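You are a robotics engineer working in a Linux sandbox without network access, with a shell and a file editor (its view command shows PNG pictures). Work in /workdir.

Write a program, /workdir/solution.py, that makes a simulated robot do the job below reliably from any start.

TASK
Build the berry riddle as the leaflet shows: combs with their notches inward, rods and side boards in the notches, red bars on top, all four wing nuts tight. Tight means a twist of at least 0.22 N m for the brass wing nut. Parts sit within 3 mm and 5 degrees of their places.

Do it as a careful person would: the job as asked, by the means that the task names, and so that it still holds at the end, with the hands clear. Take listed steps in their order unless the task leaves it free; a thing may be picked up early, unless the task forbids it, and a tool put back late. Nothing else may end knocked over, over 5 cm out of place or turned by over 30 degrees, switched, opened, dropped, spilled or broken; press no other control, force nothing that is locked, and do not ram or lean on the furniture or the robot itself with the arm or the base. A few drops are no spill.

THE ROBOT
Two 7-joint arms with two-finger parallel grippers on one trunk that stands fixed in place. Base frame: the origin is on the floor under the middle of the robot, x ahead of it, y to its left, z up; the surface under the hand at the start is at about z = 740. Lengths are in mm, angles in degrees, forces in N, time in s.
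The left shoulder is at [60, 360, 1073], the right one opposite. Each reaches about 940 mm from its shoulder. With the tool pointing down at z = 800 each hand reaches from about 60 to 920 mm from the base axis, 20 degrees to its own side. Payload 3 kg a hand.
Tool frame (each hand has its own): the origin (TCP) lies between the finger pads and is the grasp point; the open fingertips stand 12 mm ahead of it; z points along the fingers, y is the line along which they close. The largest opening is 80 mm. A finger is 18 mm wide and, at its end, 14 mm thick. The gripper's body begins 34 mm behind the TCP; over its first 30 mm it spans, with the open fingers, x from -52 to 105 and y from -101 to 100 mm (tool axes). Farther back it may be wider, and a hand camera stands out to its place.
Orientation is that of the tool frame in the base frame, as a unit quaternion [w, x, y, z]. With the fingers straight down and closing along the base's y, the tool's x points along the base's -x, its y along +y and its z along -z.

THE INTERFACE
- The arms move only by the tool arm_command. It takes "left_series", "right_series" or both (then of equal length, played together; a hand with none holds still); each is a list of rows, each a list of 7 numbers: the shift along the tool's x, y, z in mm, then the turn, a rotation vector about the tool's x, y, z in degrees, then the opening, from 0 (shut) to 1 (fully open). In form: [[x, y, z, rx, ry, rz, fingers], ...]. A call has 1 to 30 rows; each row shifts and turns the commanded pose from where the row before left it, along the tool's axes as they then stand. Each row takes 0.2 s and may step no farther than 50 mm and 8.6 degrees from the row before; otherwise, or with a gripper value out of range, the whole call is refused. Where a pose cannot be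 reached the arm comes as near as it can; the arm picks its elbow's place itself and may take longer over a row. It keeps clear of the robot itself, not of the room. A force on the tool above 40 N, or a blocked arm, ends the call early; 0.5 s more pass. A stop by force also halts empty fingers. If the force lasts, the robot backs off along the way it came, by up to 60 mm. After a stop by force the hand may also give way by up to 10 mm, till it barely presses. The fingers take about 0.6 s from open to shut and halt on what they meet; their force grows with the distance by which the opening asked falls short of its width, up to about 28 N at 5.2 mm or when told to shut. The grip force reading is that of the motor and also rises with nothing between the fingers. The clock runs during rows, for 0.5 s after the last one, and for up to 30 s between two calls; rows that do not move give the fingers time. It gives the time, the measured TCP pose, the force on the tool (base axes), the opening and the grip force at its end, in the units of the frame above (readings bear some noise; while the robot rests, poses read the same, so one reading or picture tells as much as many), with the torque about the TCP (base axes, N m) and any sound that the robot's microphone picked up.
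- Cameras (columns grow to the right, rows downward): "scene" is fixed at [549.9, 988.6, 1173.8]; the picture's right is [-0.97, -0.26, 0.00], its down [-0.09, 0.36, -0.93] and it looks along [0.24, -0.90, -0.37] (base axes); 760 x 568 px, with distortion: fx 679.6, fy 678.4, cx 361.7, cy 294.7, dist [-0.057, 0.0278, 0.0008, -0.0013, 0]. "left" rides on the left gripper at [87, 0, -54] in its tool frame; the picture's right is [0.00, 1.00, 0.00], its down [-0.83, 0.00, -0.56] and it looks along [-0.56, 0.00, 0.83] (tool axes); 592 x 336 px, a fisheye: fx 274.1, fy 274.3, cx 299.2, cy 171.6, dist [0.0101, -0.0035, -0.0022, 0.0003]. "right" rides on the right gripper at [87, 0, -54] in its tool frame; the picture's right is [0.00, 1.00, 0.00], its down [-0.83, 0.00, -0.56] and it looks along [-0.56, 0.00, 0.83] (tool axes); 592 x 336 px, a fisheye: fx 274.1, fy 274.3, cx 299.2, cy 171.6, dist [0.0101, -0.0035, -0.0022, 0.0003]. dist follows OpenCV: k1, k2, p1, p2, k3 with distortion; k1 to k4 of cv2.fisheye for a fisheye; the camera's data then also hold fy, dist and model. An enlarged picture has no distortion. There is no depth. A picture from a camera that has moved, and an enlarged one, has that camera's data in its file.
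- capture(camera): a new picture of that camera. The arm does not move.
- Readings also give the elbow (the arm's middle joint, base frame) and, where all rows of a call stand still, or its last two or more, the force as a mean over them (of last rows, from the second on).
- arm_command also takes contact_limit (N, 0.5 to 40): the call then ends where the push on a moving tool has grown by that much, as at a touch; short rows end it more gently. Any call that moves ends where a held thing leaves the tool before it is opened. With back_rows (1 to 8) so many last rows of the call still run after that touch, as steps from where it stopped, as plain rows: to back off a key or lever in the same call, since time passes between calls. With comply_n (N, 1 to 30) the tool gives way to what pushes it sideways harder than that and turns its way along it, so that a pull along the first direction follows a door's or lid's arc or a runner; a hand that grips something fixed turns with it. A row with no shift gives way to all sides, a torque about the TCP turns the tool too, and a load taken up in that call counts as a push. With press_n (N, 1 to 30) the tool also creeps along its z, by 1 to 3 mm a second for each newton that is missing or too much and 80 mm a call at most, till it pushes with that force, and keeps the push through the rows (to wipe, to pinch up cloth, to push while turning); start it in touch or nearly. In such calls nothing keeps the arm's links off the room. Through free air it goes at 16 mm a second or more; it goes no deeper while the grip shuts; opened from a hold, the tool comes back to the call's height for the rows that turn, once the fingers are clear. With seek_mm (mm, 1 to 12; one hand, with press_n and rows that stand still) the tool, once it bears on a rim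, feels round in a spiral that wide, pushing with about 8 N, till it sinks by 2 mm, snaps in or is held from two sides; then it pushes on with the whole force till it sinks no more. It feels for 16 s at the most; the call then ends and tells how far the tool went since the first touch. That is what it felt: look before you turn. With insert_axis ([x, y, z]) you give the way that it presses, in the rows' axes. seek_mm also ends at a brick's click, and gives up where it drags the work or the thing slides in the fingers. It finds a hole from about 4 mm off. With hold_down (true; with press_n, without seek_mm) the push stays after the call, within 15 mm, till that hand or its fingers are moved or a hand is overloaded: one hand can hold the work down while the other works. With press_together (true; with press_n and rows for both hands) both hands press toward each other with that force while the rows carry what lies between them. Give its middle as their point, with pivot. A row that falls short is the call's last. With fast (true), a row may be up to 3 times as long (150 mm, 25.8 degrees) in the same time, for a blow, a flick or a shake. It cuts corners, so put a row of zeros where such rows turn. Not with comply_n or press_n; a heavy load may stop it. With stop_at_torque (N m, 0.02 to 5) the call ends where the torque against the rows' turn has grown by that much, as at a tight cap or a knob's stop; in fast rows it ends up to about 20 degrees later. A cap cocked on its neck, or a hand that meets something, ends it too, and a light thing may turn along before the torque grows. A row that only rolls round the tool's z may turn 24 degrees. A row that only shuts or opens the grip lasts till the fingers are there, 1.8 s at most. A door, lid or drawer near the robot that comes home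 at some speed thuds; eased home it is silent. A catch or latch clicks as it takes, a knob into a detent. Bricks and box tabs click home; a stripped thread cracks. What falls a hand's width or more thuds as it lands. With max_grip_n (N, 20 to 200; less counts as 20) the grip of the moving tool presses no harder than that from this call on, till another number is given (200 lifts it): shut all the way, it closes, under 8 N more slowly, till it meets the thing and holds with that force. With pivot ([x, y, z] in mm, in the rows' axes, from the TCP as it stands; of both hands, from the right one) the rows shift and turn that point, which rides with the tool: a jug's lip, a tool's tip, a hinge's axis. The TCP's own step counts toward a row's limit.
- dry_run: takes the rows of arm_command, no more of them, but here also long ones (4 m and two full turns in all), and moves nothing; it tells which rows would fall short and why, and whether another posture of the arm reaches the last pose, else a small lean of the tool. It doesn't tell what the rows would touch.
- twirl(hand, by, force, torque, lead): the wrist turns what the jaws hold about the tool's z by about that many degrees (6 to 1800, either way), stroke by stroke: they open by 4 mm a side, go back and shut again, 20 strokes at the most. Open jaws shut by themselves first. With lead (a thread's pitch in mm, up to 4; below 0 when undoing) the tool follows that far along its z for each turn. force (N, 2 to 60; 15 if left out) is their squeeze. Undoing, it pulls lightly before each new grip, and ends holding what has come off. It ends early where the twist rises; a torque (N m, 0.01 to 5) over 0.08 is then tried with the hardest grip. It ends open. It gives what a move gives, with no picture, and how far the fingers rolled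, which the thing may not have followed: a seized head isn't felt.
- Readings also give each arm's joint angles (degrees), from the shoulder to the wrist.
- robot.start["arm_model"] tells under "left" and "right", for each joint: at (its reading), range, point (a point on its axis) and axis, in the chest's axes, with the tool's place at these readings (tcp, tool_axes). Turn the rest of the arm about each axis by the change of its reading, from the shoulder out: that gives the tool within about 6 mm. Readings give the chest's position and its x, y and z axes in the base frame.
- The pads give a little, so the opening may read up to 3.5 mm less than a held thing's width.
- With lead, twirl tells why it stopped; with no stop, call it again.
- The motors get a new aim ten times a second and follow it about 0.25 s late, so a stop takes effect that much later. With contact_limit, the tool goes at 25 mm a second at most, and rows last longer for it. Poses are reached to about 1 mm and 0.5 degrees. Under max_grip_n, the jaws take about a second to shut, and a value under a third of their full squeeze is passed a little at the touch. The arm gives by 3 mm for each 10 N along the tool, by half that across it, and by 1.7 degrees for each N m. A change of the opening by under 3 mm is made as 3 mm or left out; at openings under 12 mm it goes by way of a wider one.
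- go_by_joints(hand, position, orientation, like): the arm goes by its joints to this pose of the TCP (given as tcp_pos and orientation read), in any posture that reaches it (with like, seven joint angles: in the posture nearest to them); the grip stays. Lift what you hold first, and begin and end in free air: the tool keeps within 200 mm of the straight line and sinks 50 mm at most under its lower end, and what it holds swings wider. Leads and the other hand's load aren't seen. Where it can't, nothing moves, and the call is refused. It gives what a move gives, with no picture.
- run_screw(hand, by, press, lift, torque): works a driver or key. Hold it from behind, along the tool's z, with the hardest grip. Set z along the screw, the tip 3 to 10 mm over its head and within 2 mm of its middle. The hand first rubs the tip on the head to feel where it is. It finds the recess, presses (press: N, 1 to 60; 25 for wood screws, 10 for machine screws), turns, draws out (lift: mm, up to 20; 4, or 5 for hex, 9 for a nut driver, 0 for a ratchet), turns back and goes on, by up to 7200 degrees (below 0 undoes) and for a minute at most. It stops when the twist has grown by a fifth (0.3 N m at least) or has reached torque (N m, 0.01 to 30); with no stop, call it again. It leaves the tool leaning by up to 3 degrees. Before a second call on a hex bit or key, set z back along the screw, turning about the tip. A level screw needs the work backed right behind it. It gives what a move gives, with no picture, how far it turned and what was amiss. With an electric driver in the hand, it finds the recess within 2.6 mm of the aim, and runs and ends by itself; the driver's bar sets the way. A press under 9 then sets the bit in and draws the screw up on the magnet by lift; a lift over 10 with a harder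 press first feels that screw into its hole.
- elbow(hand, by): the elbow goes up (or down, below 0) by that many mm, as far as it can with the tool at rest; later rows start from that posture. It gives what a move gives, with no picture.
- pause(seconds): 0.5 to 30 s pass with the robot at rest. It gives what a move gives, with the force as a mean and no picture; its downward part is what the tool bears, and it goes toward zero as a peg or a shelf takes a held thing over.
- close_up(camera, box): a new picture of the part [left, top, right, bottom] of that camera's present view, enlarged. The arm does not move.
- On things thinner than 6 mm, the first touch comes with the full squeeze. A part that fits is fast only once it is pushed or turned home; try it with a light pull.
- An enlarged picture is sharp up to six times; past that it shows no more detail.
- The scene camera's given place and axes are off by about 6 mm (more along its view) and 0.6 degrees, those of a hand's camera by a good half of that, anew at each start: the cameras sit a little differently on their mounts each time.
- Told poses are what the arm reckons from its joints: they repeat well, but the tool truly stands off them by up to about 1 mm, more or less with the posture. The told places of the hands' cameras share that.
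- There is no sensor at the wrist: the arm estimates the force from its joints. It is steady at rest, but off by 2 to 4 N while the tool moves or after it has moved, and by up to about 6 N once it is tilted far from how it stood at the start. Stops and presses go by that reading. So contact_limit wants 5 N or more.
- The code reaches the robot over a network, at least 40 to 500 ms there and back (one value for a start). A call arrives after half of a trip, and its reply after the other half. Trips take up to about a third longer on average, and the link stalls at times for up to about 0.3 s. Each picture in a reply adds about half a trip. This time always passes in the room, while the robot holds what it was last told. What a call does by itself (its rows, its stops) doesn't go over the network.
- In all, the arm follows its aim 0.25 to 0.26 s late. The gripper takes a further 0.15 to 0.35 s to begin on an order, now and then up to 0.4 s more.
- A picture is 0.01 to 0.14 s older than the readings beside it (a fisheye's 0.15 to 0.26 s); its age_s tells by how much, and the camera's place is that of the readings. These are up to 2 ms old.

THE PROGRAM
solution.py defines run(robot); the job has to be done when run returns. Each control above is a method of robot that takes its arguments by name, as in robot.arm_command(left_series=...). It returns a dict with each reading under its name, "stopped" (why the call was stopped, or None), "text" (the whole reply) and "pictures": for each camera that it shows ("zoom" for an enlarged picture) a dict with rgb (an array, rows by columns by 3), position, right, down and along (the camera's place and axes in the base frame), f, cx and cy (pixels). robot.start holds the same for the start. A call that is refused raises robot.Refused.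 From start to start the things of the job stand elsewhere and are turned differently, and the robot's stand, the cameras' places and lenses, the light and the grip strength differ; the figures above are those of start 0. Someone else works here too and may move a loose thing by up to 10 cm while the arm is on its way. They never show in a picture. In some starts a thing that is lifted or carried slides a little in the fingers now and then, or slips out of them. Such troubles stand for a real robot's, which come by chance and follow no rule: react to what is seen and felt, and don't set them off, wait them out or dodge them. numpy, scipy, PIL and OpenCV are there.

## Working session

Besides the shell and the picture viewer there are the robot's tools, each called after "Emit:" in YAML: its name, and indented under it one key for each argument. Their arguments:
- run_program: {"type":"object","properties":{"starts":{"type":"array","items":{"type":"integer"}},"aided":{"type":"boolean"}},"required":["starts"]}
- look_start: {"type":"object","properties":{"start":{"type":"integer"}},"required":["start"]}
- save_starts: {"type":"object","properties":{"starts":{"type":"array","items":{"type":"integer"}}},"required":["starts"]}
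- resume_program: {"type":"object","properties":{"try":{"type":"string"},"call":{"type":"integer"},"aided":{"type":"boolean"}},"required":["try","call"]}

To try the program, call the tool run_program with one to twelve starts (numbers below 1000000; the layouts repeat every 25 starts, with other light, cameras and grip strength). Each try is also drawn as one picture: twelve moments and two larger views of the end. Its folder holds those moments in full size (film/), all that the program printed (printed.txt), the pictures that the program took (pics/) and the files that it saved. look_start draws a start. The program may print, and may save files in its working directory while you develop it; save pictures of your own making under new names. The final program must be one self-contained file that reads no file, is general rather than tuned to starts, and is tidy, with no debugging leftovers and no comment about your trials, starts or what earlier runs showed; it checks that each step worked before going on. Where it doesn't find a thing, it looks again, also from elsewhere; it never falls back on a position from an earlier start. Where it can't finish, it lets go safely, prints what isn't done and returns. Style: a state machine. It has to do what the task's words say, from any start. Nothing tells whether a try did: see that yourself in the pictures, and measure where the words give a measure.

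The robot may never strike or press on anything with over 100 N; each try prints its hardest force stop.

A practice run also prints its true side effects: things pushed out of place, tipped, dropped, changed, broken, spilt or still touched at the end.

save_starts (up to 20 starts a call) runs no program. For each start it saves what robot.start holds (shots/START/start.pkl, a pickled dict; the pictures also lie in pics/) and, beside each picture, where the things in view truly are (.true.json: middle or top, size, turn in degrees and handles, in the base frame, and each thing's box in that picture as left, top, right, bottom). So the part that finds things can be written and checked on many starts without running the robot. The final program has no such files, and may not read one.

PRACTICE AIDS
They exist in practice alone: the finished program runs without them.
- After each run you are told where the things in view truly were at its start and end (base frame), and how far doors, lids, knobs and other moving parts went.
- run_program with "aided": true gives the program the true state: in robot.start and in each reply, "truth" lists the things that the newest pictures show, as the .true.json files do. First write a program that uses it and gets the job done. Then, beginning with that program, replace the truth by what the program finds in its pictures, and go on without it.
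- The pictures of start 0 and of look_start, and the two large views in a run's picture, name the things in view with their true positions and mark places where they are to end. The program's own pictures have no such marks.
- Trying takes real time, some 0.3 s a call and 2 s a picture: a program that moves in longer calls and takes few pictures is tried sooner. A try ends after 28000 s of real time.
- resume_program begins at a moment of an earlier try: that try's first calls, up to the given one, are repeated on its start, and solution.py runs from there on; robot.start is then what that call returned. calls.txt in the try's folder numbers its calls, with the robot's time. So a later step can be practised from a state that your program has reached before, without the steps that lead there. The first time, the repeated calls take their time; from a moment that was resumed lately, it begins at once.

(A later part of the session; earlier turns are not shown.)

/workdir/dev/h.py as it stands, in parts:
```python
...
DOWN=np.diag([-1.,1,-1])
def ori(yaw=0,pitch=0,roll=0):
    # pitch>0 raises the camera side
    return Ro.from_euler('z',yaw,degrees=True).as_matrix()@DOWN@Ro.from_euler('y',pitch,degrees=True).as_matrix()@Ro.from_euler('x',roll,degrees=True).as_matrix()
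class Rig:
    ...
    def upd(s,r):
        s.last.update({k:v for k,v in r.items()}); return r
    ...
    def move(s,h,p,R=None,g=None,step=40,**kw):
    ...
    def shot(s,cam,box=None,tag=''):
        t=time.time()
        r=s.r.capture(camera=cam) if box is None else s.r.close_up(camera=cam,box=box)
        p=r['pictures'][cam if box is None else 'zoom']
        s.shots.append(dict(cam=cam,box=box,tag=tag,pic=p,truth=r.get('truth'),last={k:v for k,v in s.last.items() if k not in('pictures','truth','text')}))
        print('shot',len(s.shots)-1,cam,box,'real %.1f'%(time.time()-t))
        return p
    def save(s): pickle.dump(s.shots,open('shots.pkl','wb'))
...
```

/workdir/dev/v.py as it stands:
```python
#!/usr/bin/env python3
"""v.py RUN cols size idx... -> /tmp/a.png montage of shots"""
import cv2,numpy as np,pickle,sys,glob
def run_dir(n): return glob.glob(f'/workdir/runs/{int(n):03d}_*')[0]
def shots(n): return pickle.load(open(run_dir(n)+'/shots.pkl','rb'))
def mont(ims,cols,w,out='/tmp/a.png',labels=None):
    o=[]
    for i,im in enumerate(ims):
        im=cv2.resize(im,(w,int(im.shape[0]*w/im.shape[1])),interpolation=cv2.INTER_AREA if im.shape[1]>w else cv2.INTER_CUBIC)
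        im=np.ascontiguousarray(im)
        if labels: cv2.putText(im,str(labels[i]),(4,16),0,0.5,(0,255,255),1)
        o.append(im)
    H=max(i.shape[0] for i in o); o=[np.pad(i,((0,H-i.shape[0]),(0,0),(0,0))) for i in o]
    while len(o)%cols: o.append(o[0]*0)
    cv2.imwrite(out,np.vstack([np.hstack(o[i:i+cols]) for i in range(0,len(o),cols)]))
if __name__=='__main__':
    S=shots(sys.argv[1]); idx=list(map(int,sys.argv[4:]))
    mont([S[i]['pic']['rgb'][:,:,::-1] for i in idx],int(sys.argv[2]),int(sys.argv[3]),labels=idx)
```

View /tmp/a.png

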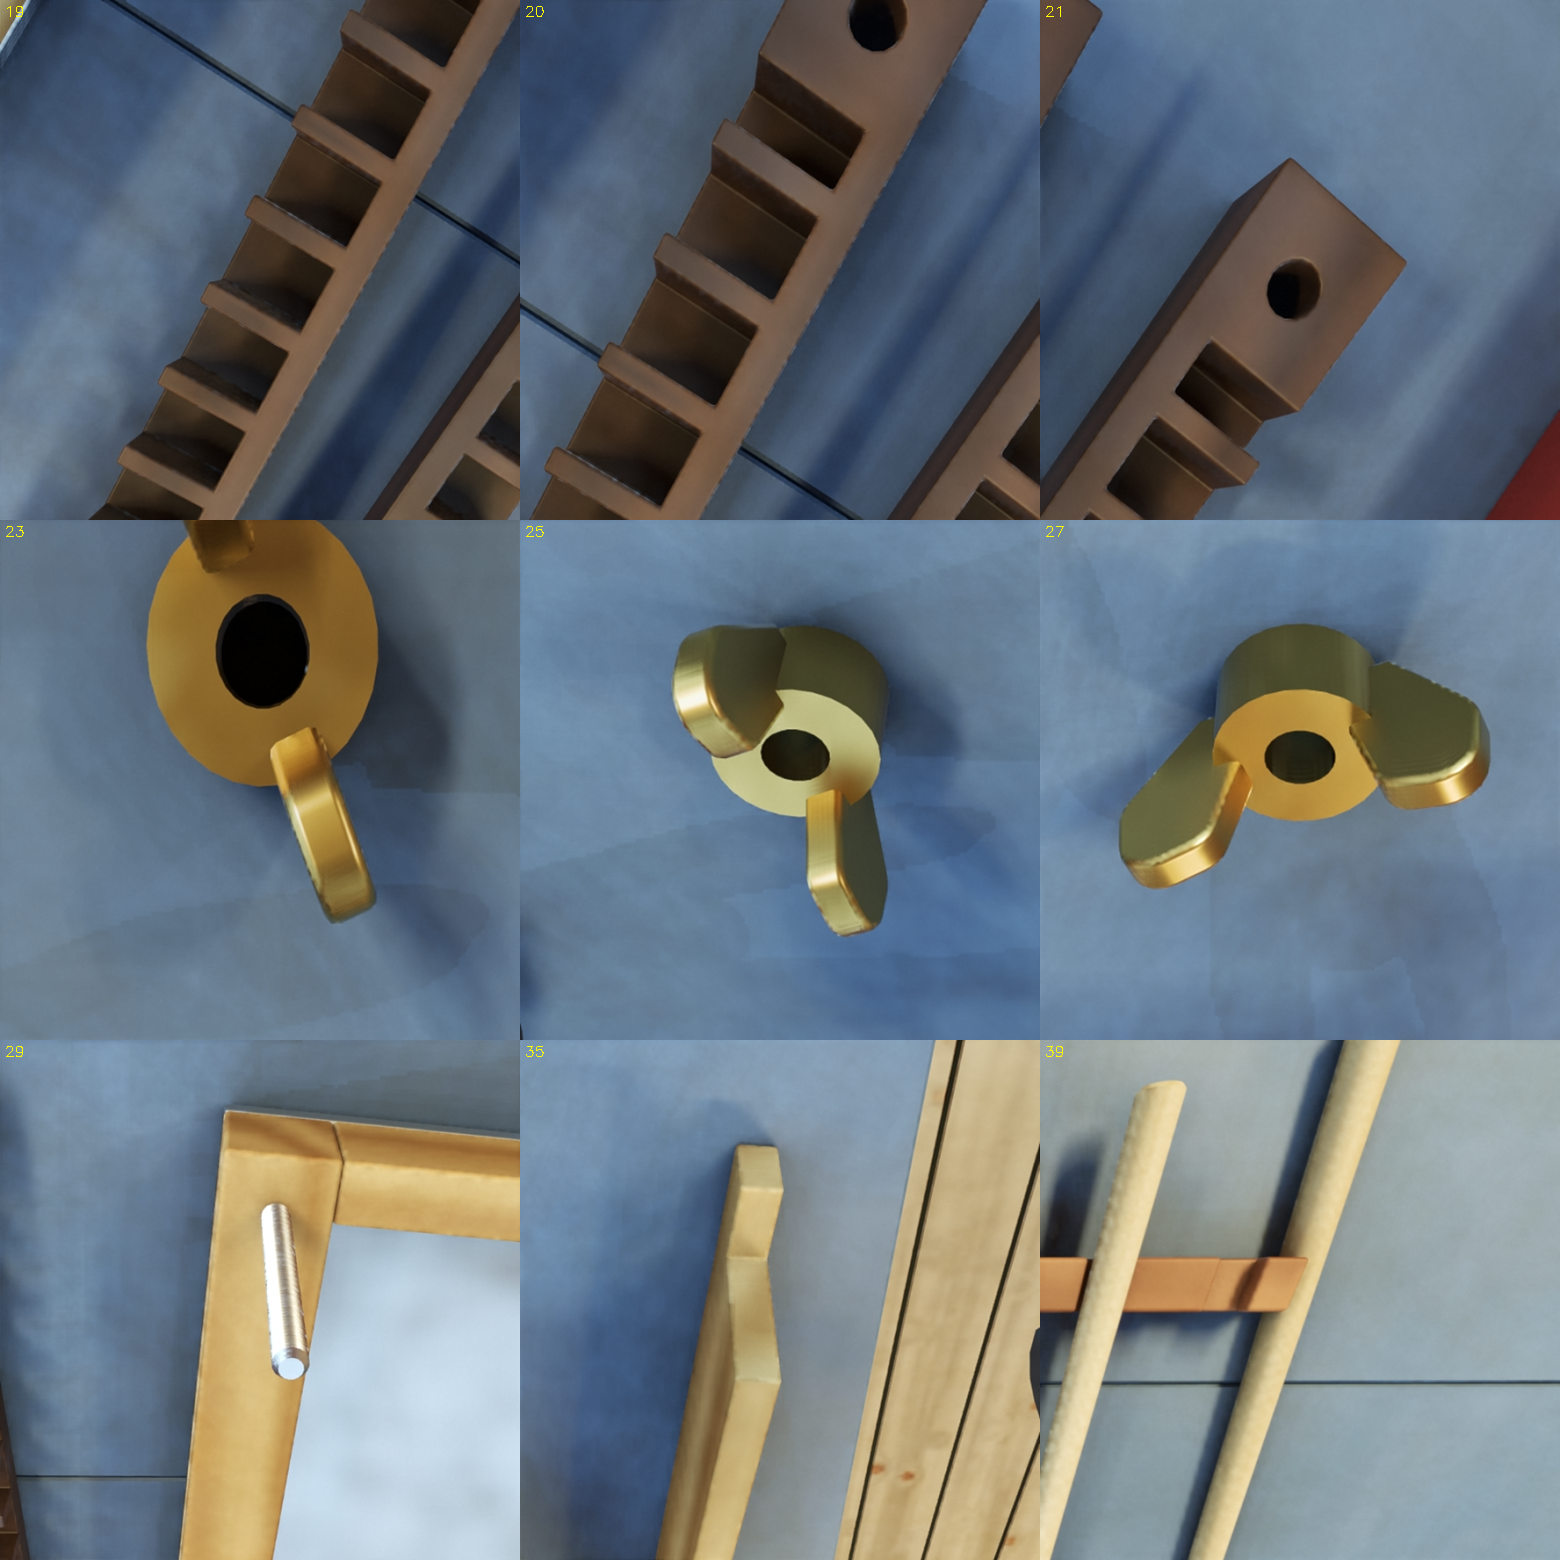

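```bash
cd /workdir; mkdir -p src
cat > src/10_geometry.py <<'E'
# ---------------------------------------------------------------- geometry

X, Y, Z = np.eye(3)


def frame(position=(0, 0, 0), turn=None):
    """A rigid pose as a 4 x 4 matrix."""
    pose = np.eye(4)
    pose[:3, 3] = position
    if turn is not None:
        pose[:3, :3] = turn
    return pose


def rotation(vector):
    """The matrix of a rotation vector in degrees."""
    return cv2.Rodrigues(np.radians(np.array(vector, float)))[0]


def rotation_vector(turn):
    return Rotation.from_matrix(turn[:3, :3]).as_rotvec(degrees=True)


def shift(x=0.0, y=0.0, z=0.0):
    return frame((x, y, z))


def spin(x=0.0, y=0.0, z=0.0):
    return frame(turn=rotation((x, y, z)))


def offset(six):
    """A pose from three shifts and a rotation vector."""
    return frame(six[:3], rotation(six[3:]))


def difference(a, b):
    """Shift and rotation vector that lead from pose a to pose b, in the axes of a."""
    step = inverse(a) @ b
    return np.r_[step[:3, 3], rotation_vector(step)]


def inverse(pose):
    return frame(-pose[:3, :3].T @ pose[:3, 3], pose[:3, :3].T)


def apply(pose, points):
    return np.asarray(points, float) @ pose[:3, :3].T + pose[:3, 3]


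def flat_pose(x, y, z, yaw):
    return frame((x, y, z), rotation((0, 0, yaw)))


def yaw_of(pose):
    return math.degrees(math.atan2(pose[1, 0], pose[0, 0]))


def tilt_of(pose):
    return math.degrees(math.acos(np.clip(pose[2, 2], -1, 1)))


def wrap(angle, period=360.0):
    return (angle + period / 2) % period - period / 2


def unit(vector):
    vector = np.asarray(vector, float)
    return vector / np.maximum(np.linalg.norm(vector, axis=-1, keepdims=True), 1e-9)


def distance(a, b):
    """Distance between the origins of two poses."""
    return float(np.linalg.norm(a[:3, 3] - b[:3, 3]))


def box(x0, x1, y0, y1, z0, z1):
    return np.array([[min(x0, x1), min(y0, y1), min(z0, z1)], [max(x0, x1), max(y0, y1), max(z0, z1)]], float)


def rays_blocked(eye, points, boxes):
    """Which of the sight lines from the eye to the points pass through a box."""
    step = points - eye
    step = 1 / np.where(np.abs(step) < 1e-9, 1e-9, step)[:, None]
    low, high = (boxes[:, 0] - eye) * step, (boxes[:, 1] - eye) * step
    enter, leave = np.minimum(low, high).max(2), np.maximum(low, high).min(2)
    return ((enter < leave) & (enter < 1) & (leave > 0)).any(1)


def box_distance(points, boxes):
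    """Distance from each point to the nearest box, below zero inside one."""
    outside = np.maximum(boxes[:, 0] - points[:, None], points[:, None] - boxes[:, 1])
    return (np.linalg.norm(np.maximum(outside, 0), axis=2) + np.minimum(outside.max(2), 0)).min(1)


E
cat > src/00_head.py <<'E'
"""Builds the berry riddle."""
import math

import cv2
import numpy as np
from scipy import ndimage
from scipy.spatial.transform import Rotation


E
cat > dev/measure0.py <<'E'
import sys; sys.path.insert(0,'/workdir/dev')
exec(open('/workdir/src/00_head.py').read()); exec(open('/workdir/src/10_geometry.py').read())
from v import *
np.set_printoptions(precision=3,suppress=True,linewidth=200)
S=shots(10); A=[]
for s in S:
    p=s['pic']; q=s['last'][s['cam']+'_orientation']; R=Rotation.from_quat([*q[1:],q[0]]).as_matrix()
    C=np.c_[p['right'],p['down'],p['along']]
    A.append(np.r_[R.T@(p['position']-np.array(s['last'][s['cam']+'_tcp_pos'])),np.degrees(np.arctan2(-(R.T@C)[0,2],(R.T@C)[2,2]))])
A=np.array(A); print(A.mean(0),A.std(0))
E
python3 dev/measure0.py
```

```text
[ 86.649   0.025 -53.728  34.238] [0.265 0.16  0.211 0.069]
```

```bash
cd /workdir; cat > solution.py <<'E'
import sys; sys.path.insert(0,'/workdir/dev')
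from h import *
import io,contextlib
def run(robot):
  with contextlib.redirect_stdout(open('log.txt','w')):
    g=Rig(robot); h='right'
    g.move(h,[740,-262,810],ori(0)); 
    cmd=np.array([740,-262,810.])
    def step(seq,tag):
        rows=[[float(v) for v in DOWN.T@np.array(d,float)]+[0,0,0,1] for d in seq]
        cmd[:]+=np.sum(seq,axis=0)
        r=g.upd(robot.arm_command(right_series=rows)); g.shot(h,[230,0,370,60],tag); g.shots[-1]['cmd']=cmd.copy()
    Z=[[0,0,0]]
    step(Z*3,'0')
    for k in range(8): step([[0,0.3,0]]+Z*2,'y')
    for k in range(8): step([[0.3,0,0]]+Z*2,'x')
    for k in range(8): step([[0,0,5]]+Z+[[-0.2,-0.2,-5]]+Z*3,'z')
    for k in range(4): step([[0,0,5]]+Z+[[-0.2,-0.2,-5]],'nowait')
    g.save()
E
```

```text
(no output)
```

Emit:
run_program:
  starts: [3]

```text
start 3: the program ran to its end; ended at 51 s after 59 calls; force stops 0; side effects: none; picture: runs/011_start3/film.png
truly, at the start (base frame, mm): riddle base middle [868.0, 9.0, 785.0], turned -96.0 degrees; birch rod middle [752.0, 464.0, 746.0], turned 8.0 degrees; birch rod middle [770.0, 388.0, 758.0], turned 0.0 degrees; birch rod middle [770.0, 347.0, 758.0], turned 0.0 degrees; birch rod middle [770.0, 304.0, 758.0], turned 0.0 degrees; birch rod middle [776.0, 264.0, 758.0], turned 0.0 degrees; birch rod middle [770.0, 222.0, 758.0], turned 0.0 degrees; birch rod middle [770.0, 183.0, 758.0], turned 0.0 degrees; notched comb middle [844.0, -183.0, 750.0], turned -89.0 degrees; side board middle [612.0, -29.0, 759.0], turned -96.0 degrees; clamp bar middle [890.0, -309.0, 753.0], turned -88.0 degrees; notched comb middle [844.0, -233.0, 750.0], turned 87.0 degrees; side board middle [673.0, 1.0, 759.0], turned -78.0 degrees; clamp bar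 middle [828.0, -395.0, 753.0], turned -83.0 degrees; brass wing nut middle [683.0, -174.0, 750.0], turned 15.0 degrees; brass wing nut middle [652.0, -262.0, 750.0], turned 23.0 degrees
truly, at the end (base frame, mm): riddle base middle [868.0, 9.0, 785.0], turned -96.0 degrees; birch rod middle [752.0, 464.0, 746.0], turned 8.0 degrees; birch rod middle [770.0, 388.0, 758.0], turned 0.0 degrees; birch rod middle [770.0, 347.0, 758.0], turned 0.0 degrees; birch rod middle [770.0, 304.0, 758.0], turned 0.0 degrees; birch rod middle [776.0, 264.0, 758.0], turned 0.0 degrees; birch rod middle [770.0, 222.0, 758.0], turned 0.0 degrees; birch rod middle [770.0, 183.0, 758.0], turned 0.0 degrees; notched comb middle [844.0, -183.0, 750.0], turned -89.0 degrees; side board middle [612.0, -29.0, 759.0], turned -96.0 degrees; clamp bar middle [890.0, -309.0, 753.0], turned -88.0 degrees; notched comb middle [844.0, -233.0, 750.0], turned 87.0 degrees; side board middle [673.0, 1.0, 759.0], turned -78.0 degrees; clamp bar middle [828.0, -395.0, 753.0], turned -83.0 degrees; brass wing nut middle [683.0, -174.0, 750.0], turned 15.0 degrees; brass wing nut middle [652.0, -262.0, 750.0], turned 23.0 degrees
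```

```bash
cd /workdir; cat > /tmp/t.py <<'E'
import sys; sys.path.insert(0,'/workdir/dev')
from v import *
np.set_printoptions(precision=2,suppress=True,linewidth=200)
S=shots(11); P0=None
for s in S:
    p=s['pic']; C=np.c_[p['right'],p['down'],p['along']]
    g=p['rgb'].astype(float).sum(2); m=(g<60).astype(np.uint8); n,l,st,ce=cv2.connectedComponentsWithStats(m); k=1+np.argmax(st[1:,4]); u=ce[k]
    d=C@np.array([(u[0]-p['cx'])/p['f'],(u[1]-p['cy'])/p['f'],1]); P=p['position']+d*(750-p['position'][2])/d[2]
    if P0 is None: P0=P; c0=s['cmd']; t0=np.array(s['last']['right_tcp_pos']); k0=p['position']
    print(s['tag'],'cmd',s['cmd']-c0,'tcp',np.array(s['last']['right_tcp_pos'])-t0,'cam',p['position']-k0,'hole',(P-P0)[:2],st[k,4])
E
python3 /tmp/t.py
```

```text
0 cmd [0. 0. 0.] tcp [0. 0. 0.] cam [0. 0. 0.] hole [0. 0.] 3922
y cmd [0.  0.3 0. ] tcp [ 0.   0.  -0.1] cam [0. 0. 0.] hole [0.01 0.02] 3960
y cmd [0.  0.6 0. ] tcp [ 0.2  1.  -0.1] cam [ 0.2  1.1 -0.4] hole [0.15 0.16] 4008
y cmd [0.  0.9 0. ] tcp [0.2 1.  0. ] cam [ 0.2  1.1 -0.3] hole [0.13 0.18] 4003
y cmd [0.  1.2 0. ] tcp [0.2 1.  0. ] cam [ 0.2  1.1 -0.3] hole [0.13 0.16] 4035
y cmd [0.  1.5 0. ] tcp [0.2 1.  0. ] cam [ 0.2  1.1 -0.3] hole [0.14 0.16] 4030
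y cmd [0.  1.8 0. ] tcp [ 0.   2.  -0.1] cam [ 0.4  1.9 -0.2] hole [0.23 0.03] 3999
y cmd [0.  2.1 0. ] tcp [0.1 2.  0. ] cam [ 0.4  1.9 -0.2] hole [0.21 0.06] 3991
y cmd [0.  2.4 0. ] tcp [0.1 2.  0. ] cam [ 0.4  1.9 -0.2] hole [0.21 0.04] 4017
x cmd [0.3 2.4 0. ] tcp [0.1 2.  0. ] cam [ 0.4  1.9 -0.2] hole [0.19 0.05] 3946
x cmd [0.6 2.4 0. ] tcp [ 1.1  2.  -0.1] cam [ 1.   2.1 -0.2] hole [-0.08  0.32] 4003
x cmd [0.9 2.4 0. ] tcp [1.2 2.  0. ] cam [ 1.   2.1 -0.2] hole [-0.1   0.26] 4068
x cmd [1.2 2.4 0. ] tcp [1.2 2.  0. ] cam [ 1.   2.1 -0.2] hole [-0.1   0.29] 4025
x cmd [1.5 2.4 0. ] tcp [2.1 3.  0. ] cam [ 2.3  2.8 -0.2] hole [0.23 0.15] 4019
x cmd [1.8 2.4 0. ] tcp [2.1 3.  0.1] cam [ 2.3  2.8 -0.2] hole [0.2  0.17] 4004
x cmd [2.1 2.4 0. ] tcp [2.1 3.  0.1] cam [ 2.3  2.8 -0.2] hole [0.19 0.17] 3994
x cmd [2.4 2.4 0. ] tcp [2.1 3.  0.1] cam [ 2.3  2.8 -0.2] hole [0.21 0.15] 4027
z cmd [2.2 2.2 0. ] tcp [ 2.4  2.  -0.1] cam [2.5 2.  0.2] hole [0.21 0.25] 4046
z cmd [2. 2. 0.] tcp [ 2.3  1.9 -0.3] cam [2.3 2.  0. ] hole [0.13 0.27] 4099
z cmd [1.8 1.8 0. ] tcp [ 2.1  1.9 -0.4] cam [ 2.1  1.9 -0.1] hole [0.12 0.25] 4056
z cmd [1.6 1.6 0. ] tcp [ 2.2  1.9 -0.4] cam [ 2.2  2.  -0.2] hole [0.19 0.3 ] 4062
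z cmd [1.4 1.4 0. ] tcp [ 2.   0.8 -0.1] cam [2.1 1.1 0. ] hole [0.11 0.25] 4044
z cmd [1.2 1.2 0. ] tcp [1.6 1.  0.2] cam [1.7 1.2 0.3] hole [0.12 0.23] 4003
z cmd [1. 1. 0.] tcp [1.6 1.  0.2] cam [1.8 1.2 0.2] hole [0.19 0.17] 4055
z cmd [0.8 0.8 0. ] tcp [ 1.3  1.2 -0.6] cam [ 1.6  1.2 -0.5] hole [0.17 0.18] 4065
nowait cmd [0.6 0.6 0. ] tcp [0.6 0.1 0.1] cam [ 0.3  0.1 -0.1] hole [-0.1  -0.07] 3969
nowait cmd [0.4 0.4 0. ] tcp [ 0.3  0.3 -0.1] cam [ 0.1  0.3 -0.2] hole [-0.13 -0.02] 3976
nowait cmd [0.2 0.2 0. ] tcp [ 0.5  0.4 -0.2] cam [ 0.2  0.4 -0.4] hole [-0.14 -0.05] 3978
nowait cmd [-0.  0.  0.] tcp [ 0.5 -0.3  0.1] cam [ 0.1  0.1 -0.5] hole [-0.31  0.55] 3932
```

```bash
cd /workdir
cat > src/20_shapes.py <<'E'
# ---------------------------------------------------------------- the parts
# Each part's frame lies in the middle of its underside (a rod's on its axis), x along it, z up.

TABLE_Z = 740.0
BASE_TOP, STUD_TOP = 30.0, 90.0
STUD_X, STUD_Y, STUD_RADIUS = 118.0, 82.0, 3.0
COMB_HEIGHT, BAR_HEIGHT, HOLE_RADIUS = 20.0, 26.0, 3.75
NOTCH_FLOOR, NOTCH_BACK = 7.0, -6.0
ROD_NOTCHES = [16.5 * i for i in range(-3, 4)]
BOARD_NOTCHES = [-64.5, 64.5]
ROD_NOTCH_HALF, BOARD_NOTCH_HALF = 6.5, 4.5
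ROD_HALF, ROD_RADIUS = 123.5, 6.0
BOARD_HEIGHT, TENON_HEIGHT = 38.0, 12.0
HUB_RADIUS, HUB_HEIGHT, BORE_RADIUS = 8.0, 10.0, 3.2


class Shape:
    """The edges that a camera sees of a part, and the boxes that fill it."""

    def __init__(self, name, spacing):
        self.name, self.spacing = name, spacing
        self.edges = np.zeros((0, 4, 3))   # point, tangent and the normals of the two faces
        self.rounds = np.zeros((0, 7))     # point on a cylinder's axis, the axis, the radius
        self.boxes = np.zeros((0, 2, 3))
        self.cores = np.zeros((0, 2, 3))   # what hides the part's own edges

    def along(self, a, b):
        a, b = np.array(a, float), np.array(b, float)
        count = max(2, round(np.linalg.norm(b - a) / self.spacing))
        return a + np.outer((np.arange(count) + 1) / (count + 1), b - a), unit(b - a)

    def add_edges(self, *columns):
        self.edges = np.concatenate([self.edges, np.stack(np.broadcast_arrays(*columns), axis=1)])

    def line(self, a, b, face, other_face):
        self.add_edges(*self.along(a, b), unit(face), unit(other_face))

    def ring(self, centre, face, radius, hole=False):
        angle = np.linspace(0, 2 * np.pi, 28, endpoint=False)
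        u = unit(np.cross(face, Y + 0.1 * X))
        out = np.outer(np.cos(angle), u) + np.outer(np.sin(angle), np.cross(face, u))
        self.add_edges(centre + radius * out, np.cross(face, out), face, face if hole else out)

    def cylinder(self, a, b, radius):
        points, axis = self.along(a, b)
        self.rounds = np.concatenate([self.rounds, [[*p, *axis, radius] for p in points]])

    def solid(self, block, core=None):
        self.boxes = np.concatenate([self.boxes, [block]])
        core = block + [[0.35], [-0.35]] if core is None else core
        self.cores = np.concatenate([self.cores, [core]])

    def block_edges(self, block, skip=()):
        """The twelve edges of a box, but for those between the pairs of faces in skip."""
        for i, j, k in ((0, 1, 2), (0, 2, 1), (1, 2, 0)):
            for side_i in (0, 1):
                for side_j in (0, 1):
                    if "-+"[side_i] + "xyz"[i] + "-+"[side_j] + "xyz"[j] in skip:
                        continue
                    ends = block.copy()
                    ends[:, i], ends[:, j] = block[side_i, i], block[side_j, j]
                    self.line(*ends, np.eye(3)[i] * (2 * side_i - 1), np.eye(3)[j] * (2 * side_j - 1))

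    def outline(self, eye):
        """Points and tangents of the edges that face the eye, and for those on the outline the way out."""
        points, tangents, face, other = self.edges.transpose(1, 0, 2)
        sight = unit(eye - points)
        a, b = (face * sight).sum(1), (other * sight).sum(1)
        outward = (face + other) * (np.minimum(a, b) < 0)[:, None]
        keep = (np.maximum(a, b) > 0.08) & ((np.minimum(a, b) < 0) | (np.minimum(a, b) > 0.06))
        found = [(points[keep], tangents[keep], outward[keep])]
        centres, axes, radius = self.rounds[:, :3], self.rounds[:, 3:6], self.rounds[:, 6:]
        to_eye = eye - centres
        to_eye -= axes * (to_eye * axes).sum(1, keepdims=True)
        cos = np.minimum(radius / np.maximum(np.linalg.norm(to_eye, axis=1, keepdims=True), 1e-6), 1)
        for side in (-1, 1):
            out = unit(to_eye) * cos + side * np.cross(axes, unit(to_eye)) * np.sqrt(1 - cos ** 2)
            keep = cos[:, 0] < 0.7
            found.append(((centres + radius * out)[keep], axes[keep], out[keep]))
        points, tangents, outward = (np.concatenate(column) for column in zip(*found))
        seen = ~rays_blocked(eye, points, self.cores)
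        return points[seen], tangents[seen], outward[seen]


def make_base():
    shape = Shape("base", 4.0)
    shape.block_edges(box(-130, 130, -96, 96, 0, BASE_TOP), skip=("-x-z", "+x-z", "-y-z", "+y-z"))
    for s in (-1, 1):
        shape.solid(box(106 * s, 130 * s, -96, 96, 0, BASE_TOP))
        shape.solid(box(-107, 107, 82 * s, 96 * s, 0, BASE_TOP))
        shape.line((106 * s, -82, BASE_TOP), (106 * s, 82, BASE_TOP), Z, -s * X)
        shape.line((-106, 82 * s, BASE_TOP), (106, 82 * s, BASE_TOP), Z, -s * Y)
        for t in (-1, 1):
            x, y = STUD_X * s, STUD_Y * t
            shape.cylinder((x, y, BASE_TOP + 2), (x, y, STUD_TOP - 1), STUD_RADIUS)
            shape.solid(box(x - 3, x + 3, y - 3, y + 3, BASE_TOP, STUD_TOP),
                        box(x - 1.8, x + 1.8, y - 1.8, y + 1.8, BASE_TOP, STUD_TOP - 1.5))
    shape.solid(box(-128, 128, -94, 94, 0, 3))
    return shape


def make_bar():
    shape = Shape("bar", 2.5)
    shape.solid(box(-96, 96, -12, 12, 0, BAR_HEIGHT))
    shape.block_edges(shape.boxes[0])
    for s in (-1, 1):
        shape.ring((STUD_Y * s, 0, BAR_HEIGHT), Z, HOLE_RADIUS, hole=True)
    return shape


def make_comb():
    """The notches open toward +y."""
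    shape = Shape("comb", 2.5)
    top = COMB_HEIGHT
    shape.block_edges(box(-96, 96, -12, 12, 0, top), skip=("+y+z",))
    shape.solid(box(-96, 96, -12, 12, 0, NOTCH_FLOOR))
    shape.solid(box(-96, 96, -12, NOTCH_BACK, 0, top))
    notches = sorted([(x - ROD_NOTCH_HALF, x + ROD_NOTCH_HALF) for x in ROD_NOTCHES]
                     + [(x - BOARD_NOTCH_HALF, x + BOARD_NOTCH_HALF) for x in BOARD_NOTCHES])
    for a, b in notches:
        shape.line((a, NOTCH_BACK, top), (b, NOTCH_BACK, top), Z, Y)
        shape.line((a, 12, NOTCH_FLOOR), (b, 12, NOTCH_FLOOR), Z, Y)
        shape.line((a, NOTCH_BACK, top), (a, 12, top), Z, X)
        shape.line((b, NOTCH_BACK, top), (b, 12, top), Z, -X)
    for a, b in np.reshape([-96, *np.ravel(notches), 96], (-1, 2)):
        shape.solid(box(a, b, -12, 12, 0, top))
        shape.line((a, 12, top), (b, 12, top), Z, Y)
    for s in (-1, 1):
        shape.ring((STUD_Y * s, 0, top), Z, HOLE_RADIUS, hole=True)
    return shape


def make_rod():
    shape = Shape("rod", 4.0)
    shape.cylinder((-ROD_HALF, 0, 0), (ROD_HALF, 0, 0), ROD_RADIUS)
    shape.solid(box(-ROD_HALF, ROD_HALF, -6, 6, -6, 6), box(-123, 123, -3.8, 3.8, -3.8, 3.8))
    for s in (-1, 1):
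        shape.ring((ROD_HALF * s, 0, 0), s * X, ROD_RADIUS - 0.5)
    return shape


def make_board():
    shape = Shape("board", 3.0)
    profile = [(ROD_HALF, 0), (ROD_HALF, TENON_HEIGHT), (105.5, TENON_HEIGHT), (105.5, BOARD_HEIGHT)]
    profile += [(-x, z) for x, z in profile[::-1]]
    corners = np.array([(x, 0, z) for x, z in profile], float)
    faces = [unit(np.cross(Y, b - a)) for a, b in zip(corners, np.roll(corners, -1, 0))]
    for i, face in enumerate(faces):
        for s in (-1, 1):
            shape.line(corners[i] + 4 * s * Y, corners[(i + 1) % len(corners)] + 4 * s * Y, face, s * Y)
        if np.cross(faces[i - 1], face) @ Y < -0.5:
            for _ in range(3):
                shape.line(corners[i] - 4 * Y, corners[i] + 4 * Y, faces[i - 1], face)
    shape.solid(box(-ROD_HALF, ROD_HALF, -4, 4, 0, TENON_HEIGHT))
    shape.solid(box(-105.5, 105.5, -4, 4, 0, BOARD_HEIGHT))
    return shape


def make_nut():
    shape = Shape("nut", 1.0)
    shape.ring((0, 0, HUB_HEIGHT), Z, HUB_RADIUS)
    shape.ring((0, 0, HUB_HEIGHT), Z, BORE_RADIUS, hole=True)
    shape.ring((0, 0, 0), -Z, HUB_RADIUS)
    shape.cylinder((0, 0, 0), (0, 0, HUB_HEIGHT), HUB_RADIUS)
    shape.solid(box(-8, 8, -8, 8, 0, HUB_HEIGHT), box(-5.4, 5.4, -5.4, 5.4, 0.3, HUB_HEIGHT - 0.3))
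    shape.solid(box(-18, 18, -2, 2, 6, 20), box(7, 17, -1.5, 1.5, 9, 18))
    return shape


BASE, BAR, COMB, ROD, BOARD, NUT = make_base(), make_bar(), make_comb(), make_rod(), make_board(), make_nut()


E
cat > src/30_vision.py <<'E'
# ---------------------------------------------------------------- fitting shapes to pictures

class View:
    """An enlarged (pinhole) picture, with the correction of its camera's told place."""

    def __init__(self, picture, corrections, hand, screens=()):
        u, _, vt = np.linalg.svd(np.c_[picture["right"], picture["down"], picture["along"]])
        self.told = frame(picture["position"], u @ vt)
        self.corrections, self.hand, self.screens = corrections, hand, list(screens)
        self.f, self.centre = picture["f"], np.array([picture["cx"], picture["cy"]]) - 0.5
        self.rgb = np.ascontiguousarray(picture["rgb"], np.uint8)
        self.size = np.array(self.rgb.shape[1::-1])
        self.lab = cv2.cvtColor(cv2.GaussianBlur(self.rgb.astype(np.float32) / 255, (0, 0), 0.7), cv2.COLOR_RGB2Lab)

    @property
    def pose(self):
        return self.told @ self.corrections[self.hand]

    def project(self, points, camera=None):
        """Pixels and depths of points."""
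        local = apply(inverse(self.pose if camera is None else camera), points)
        depth = np.maximum(local[:, 2], 1e-3)
        return self.centre + self.f * local[:, :2] / depth[:, None], local[:, 2]

    def sees(self, points, others=(), border=4):
        pixels, depth = self.project(points)
        seen = (depth > 12) & ((pixels > border) & (pixels < self.size - 1 - border)).all(1)
        for boxes, pose in [*others, *self.screens]:
            if seen.any():
                back = inverse(pose)
                eye, local = apply(back, self.pose[:3, 3]), apply(back, points[seen])
                if rays_blocked(eye, local, np.array([[boxes[:, 0].min(0), boxes[:, 1].max(0)]])).any():
                    seen[seen] = ~rays_blocked(eye, local, boxes)
        return seen


def sample(image, pixels):
    flat = pixels.reshape(len(pixels), -1, 2).astype(np.float32)
    values = cv2.remap(image, flat, None, cv2.INTER_LINEAR, borderMode=cv2.BORDER_REPLICATE)
    return values.reshape(pixels.shape[:-1] + image.shape[2:])


class Scan:
    """How strong the picture's edges are across each visible edge point of a shape."""

    def __init__(self, view, shape, pose, others):
        self.view = view
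        points, tangents, outward = shape.outline(apply(inverse(pose), view.pose[:3, 3]))
        seen = view.sees(apply(pose, points), others)
        points, tangents, outward = points[seen], tangents[seen], outward[seen]
        pixels, _ = view.project(apply(pose, points))
        along = view.project(apply(pose, points + 0.1 * tangents))[0] - pixels
        away = view.project(apply(pose, points + 0.1 * outward))[0] - pixels
        normals = unit(along)[:, ::-1] * [1, -1]
        normals *= np.where((normals * away).sum(1) < 0, -1, 1)[:, None]
        cells = np.c_[pixels // 2.5, np.round(np.abs(normals[:, 0]) * 2)]
        keep = np.unique(cells, axis=0, return_index=True)[1] if len(cells) else np.zeros(0, int)
        self.points, self.pixels, self.normals = points[keep], pixels[keep], normals[keep]
        self.on_outline = outward[keep].any(1)

    def moved(self, pose, camera=None):
        """How far each point lies across its edge, in pixels, with the shape at this pose."""
        return ((self.view.project(apply(pose, self.points), camera)[0] - self.pixels) * self.normals).sum(1)

    def slopes(self, pose):
        return np.stack([(self.moved(pose @ offset(step)) - self.moved(pose)) / 0.02 for step in 0.02 * np.eye(6)], 1)

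    def strengths(self, reach):
        """Colour change at each whole pixel from -reach to reach across the edges."""
        across = np.arange(-reach - 1, reach + 2)[None, :, None, None] * self.normals[:, None, None]
        along = np.array([-1.5, 0, 1.5])[None, None, :, None] * (self.normals[:, ::-1] * [1, -1])[:, None, None]
        colours = sample(self.view.lab, self.pixels[:, None, None] + across + along).mean(2)
        return np.linalg.norm((colours[:, 2:] - colours[:, :-2]) * [0.6, 1, 1], axis=2)

    def peaks(self, reach):
        """The place and the weight of the likeliest edge within reach of each point."""
        strength = self.strengths(reach + 1)
        left, middle, right = strength[:, :-2], strength[:, 1:-1], strength[:, 2:]
        place = np.arange(-reach, reach + 1) + 0.5 * (right - left) / np.maximum(2 * middle - left - right, 1e-3)
        clear = ((middle >= left) & (middle > right) & (middle > 1.5)) * middle ** 2 / (middle ** 2 + 25)
        best = np.argmax(clear * np.sqrt(middle) * np.exp(-np.clip(place / reach, -9, 9) ** 2), axis=1)
        rows = np.arange(len(best))
        return np.clip(place[rows, best], -reach - 1, reach + 1), clear[rows, best]


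class Fit:
    def __init__(self, pose, support=0.0, points=0, spread=None):
        self.pose, self.support, self.points = pose, support, points
        self.spread = np.full(6, np.inf) if spread is None else spread


def scans_of(views, shape, pose, others):
    return [scan for scan in (Scan(view, shape, pose, others) for view in views) if len(scan.points)]


def search(views, shape, pose, reach, others=()):
    """The pose within reach (mm and degrees, in the shape's axes) whose edges lie best on the pictures'."""
    scans = scans_of(views, shape, pose, others)
    if not scans:
        return pose
    slopes = [scan.slopes(pose) * reach for scan in scans]
    half = int(np.clip(np.percentile(np.abs(np.concatenate(slopes)).sum(1), 90), 5, 70))
    strength = np.concatenate([scan.strengths(half) for scan in scans])
    strength *= strength >= ndimage.maximum_filter1d(strength, 3, axis=1)
    strength = strength ** 2 / (strength ** 2 + 64)
    thin = slice(None, None, max(1, len(strength) // 450))
    strength, slopes = strength[thin], np.concatenate(slopes)[thin].astype(np.float32)
    rows, random = np.arange(len(slopes)) * (2 * half + 1), np.random.default_rng(0)
    trials = random.uniform(-1, 1, (2500, 6))
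    trials[0] = 0
    for width in (0.12, 0.06, 0.03, 0.015):
        blur = np.maximum(0.9, 0.7 * width * np.linalg.norm(slopes, axis=1))[:, None]
        score = strength.copy()
        for step in range(1, min(half, int(2 * np.percentile(blur, 90)) + 1) + 1):
            fade = np.exp(-0.5 * (step / blur) ** 2)
            score[:, step:] = np.maximum(score[:, step:], strength[:, :-step] * fade)
            score[:, :-step] = np.maximum(score[:, :-step], strength[:, step:] * fade)
        score[:, [0, -1]] = score.mean(1, keepdims=True)
        places = np.clip(trials.astype(np.float32) @ slopes.T + half + 0.5, 0, 2 * half).astype(np.int32)
        total = score.ravel()[places + rows].mean(1) - 0.004 * (trials ** 2 * (np.array(reach) > 0)).sum(1)
        best = trials[np.argsort(-total)[:30]]
        trials = np.concatenate([best, np.repeat(best, 30, 0) + random.normal(0, width, (900, 6))])
    return pose @ offset(best[0] * reach)


def robust(misses, scale):
    return 1 / (1 + (misses / scale) ** 2) ** 2


def refine(views, shape, pose, prior, sigma, others=()):
    """Least squares on the nearest edges; sigma tells how far the pose may stray from the prior."""
    stiffness = 1 / np.maximum(np.array(sigma, float), 1e-4) ** 2
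    result = Fit(pose)
    for reach, scale in ((4, 2.5), (3, 1.5), (2, 1.0)):
        scans = scans_of(views, shape, pose, others)
        if not scans:
            return Fit(pose)
        slopes = np.concatenate([scan.slopes(pose) for scan in scans])
        places, weights = (np.concatenate(column) for column in zip(*(scan.peaks(reach) for scan in scans)))
        strayed, step = -difference(pose, prior), np.zeros(6)
        for _ in range(5):
            weighted = slopes.T * weights * robust(places - slopes @ step, scale)
            information = weighted @ slopes + np.diag(stiffness)
            step = np.linalg.solve(information, weighted @ places - stiffness * strayed)
        pose = pose @ offset(step)
        hits = (np.abs(places - slopes @ step) < 1.2) & (weights > 0.25)
        result = Fit(pose, float(hits.mean()), int(hits.sum()), np.sqrt(np.diag(np.linalg.inv(information))))
    return result


def fit(views, shape, guess, reach, sigma=None, others=()):
    """Searches round the guess, then refines."""
    reach = np.array(reach, float)
    pose = search(views, shape, guess, reach, others)
    return refine(views, shape, pose, guess, reach if sigma is None else sigma, others)


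def calibrate(hand, corrections, views, sightings):
    """Finds how a hand's camera truly sits, from things on the table seen with the hand turned several ways.

    A sighting is (number of the view, number of the thing, shape, its pose as fitted in that view alone).
    The unknowns are the camera's correction, each thing's place, the table's height and a small
    error of the arm in each view.
    """
    things = {}
    for _, thing, _, pose in sightings:
        things.setdefault(thing, pose)
    order = list(things)
    first_view = 7 + 3 * len(order)
    sigma = np.r_[[5] * 3, [0.7] * 3, 0.5, [100] * (3 * len(order)), ([0.25] * 3 + [0.03] * 3) * len(views)]
    values = np.r_[difference(np.eye(4), corrections[hand]), np.zeros(len(sigma) - 6)]

    def poses(values, view, thing):
        x, y, yaw = values[7 + 3 * order.index(thing):][:3]
        start = things[thing]
        return (flat_pose(start[0, 3] + x, start[1, 3] + y, start[2, 3] + values[6], yaw_of(start) + yaw),
                views[view].told @ offset(values[first_view + 6 * view:][:6]) @ offset(values[:6]))

    local = [inverse(views[view].pose) @ pose for view, _, _, pose in sightings]
    for reach, scales in ((3, (30, 10, 4, 2)), (3, (2, 1.5)), (2, (1, 1))):
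        data = []
        for (view, thing, shape, _), in_camera in zip(sightings, local):
            for scan in scans_of([views[view]], shape, views[view].pose @ in_camera, ()):
                data.append((view, thing, scan, *scan.peaks(reach)))
        for scale in scales:
            information, pull = np.diag(1 / sigma ** 2), -values / sigma ** 2
            for view, thing, scan, places, weights in data:
                now = scan.moved(*poses(values, view, thing))
                used = np.r_[:7, 7 + 3 * order.index(thing) + np.arange(3), first_view + 6 * view + np.arange(6)]
                slopes = np.stack([(scan.moved(*poses(values + step, view, thing)) - now) / 0.01
                                   for step in 0.01 * np.eye(len(values))[used]], 1)
                weighted = slopes.T * weights * robust(places - now, scale)
                information[np.ix_(used, used)] += weighted @ slopes
                pull[used] += weighted @ (places - now)
            values = values + np.linalg.solve(information, pull)
        local = [inverse(camera) @ pose for pose, camera in (poses(values, v, t) for v, t, _, _ in sightings)]
    corrections[hand] = offset(values[:6])
    return values[6], np.abs(values[first_view:].reshape(-1, 6)[:, :3]).max()


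E
cat > dev/lib.py <<'E'
import sys,glob; sys.path.insert(0,'/workdir/dev')
for _f in sorted(glob.glob('/workdir/src/*.py')): exec(compile(open(_f).read(),_f,'exec'))
from v import *
np.set_printoptions(precision=2,suppress=True,linewidth=200)
def draw(view,items,others=(),scale=1,im=None):
    if im is None: im=cv2.resize(view.rgb[:,:,::-1],None,fx=scale,fy=scale,interpolation=cv2.INTER_CUBIC).copy()
    for shape,pose in items:
        s=Scan(view,shape,pose,others)
        if not len(s.points): continue
        pl,w=s.peaks(2)
        for p,a,b in zip(s.pixels,pl,w):
            q=(p+0.5)*scale-0.5
            cv2.circle(im,(int(q[0]*16),int(q[1]*16)),14,(0,255,0) if abs(a)<1.2 and b>.25 else (255,0,255),-1,cv2.LINE_AA,4)
    return im
def p6(T): return np.r_[T[:3,3],yaw_of(T),tilt_of(T)]
E
cat > /tmp/t.py <<'E'
from lib import *
import time
S=shots(10); cor={'right':np.eye(4),'left':np.eye(4)}
idx=[0,3,6,9,12,15,28,31]
V=[View(S[i]['pic'],cor,'right') for i in idx]
th=[(BAR,flat_pose(890,-309,740,2)),(BAR,flat_pose(828,-395,740,7)),(COMB,flat_pose(844,-183,740,1)),(COMB,flat_pose(844,-233,740,177)),(BASE,flat_pose(868,9,740,-96))]
sight=[];t=time.time()
for k,v in enumerate(V):
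    for j,(sh,T) in enumerate(th):
        f=fit([v],sh,T,[7,7,0,0,0,2.5],[7,7,.01,.01,.01,3])
        print(k,sh.name,p6(f.pose),'%.2f'%f.support,f.points) if k<2 else 0
        if f.support>.4 and f.points>40: sight.append((k,j,sh,f.pose))
print(time.time()-t)
print(calibrate('right',cor,V,sight),difference(np.eye(4),cor['right']),time.time()-t)
ims=[]
for k,v in enumerate(V):
    it=[];line=''
    for j,(sh,T) in enumerate(th):
        f=fit([v],sh,T,[3,3,0,0,0,1.5],[7,7,.01,.01,.01,3]); it.append((sh,f.pose)); line+='%s %.2f | '%(p6(f.pose)[[0,1,3]],f.support)
    print(line); ims.append(draw(v,it))
pickle.dump(cor,open('/tmp/cor10.pkl','wb'))
mont([ims[i] for i in (0,2,3,7)],2,592)
E
PYTHONPATH=dev python3 /tmp/t.py
```

```text
Traceback (most recent call last):
  File "/tmp/t.py", line 1, in <module>
    from lib import *
  File "/workdir/dev/lib.py", line 2, in <module>
    for _f in sorted(glob.glob('/workdir/src/*.py')): exec(compile(open(_f).read(),_f,'exec'))
                                                      ~~~~^^^^^^^^^^^^^^^^^^^^^^^^^^^^^^^^^^^^
  File "/workdir/src/00_head.py", line 4, in <module>
    import cv2
ModuleNotFoundError: No module named 'cv2'
```

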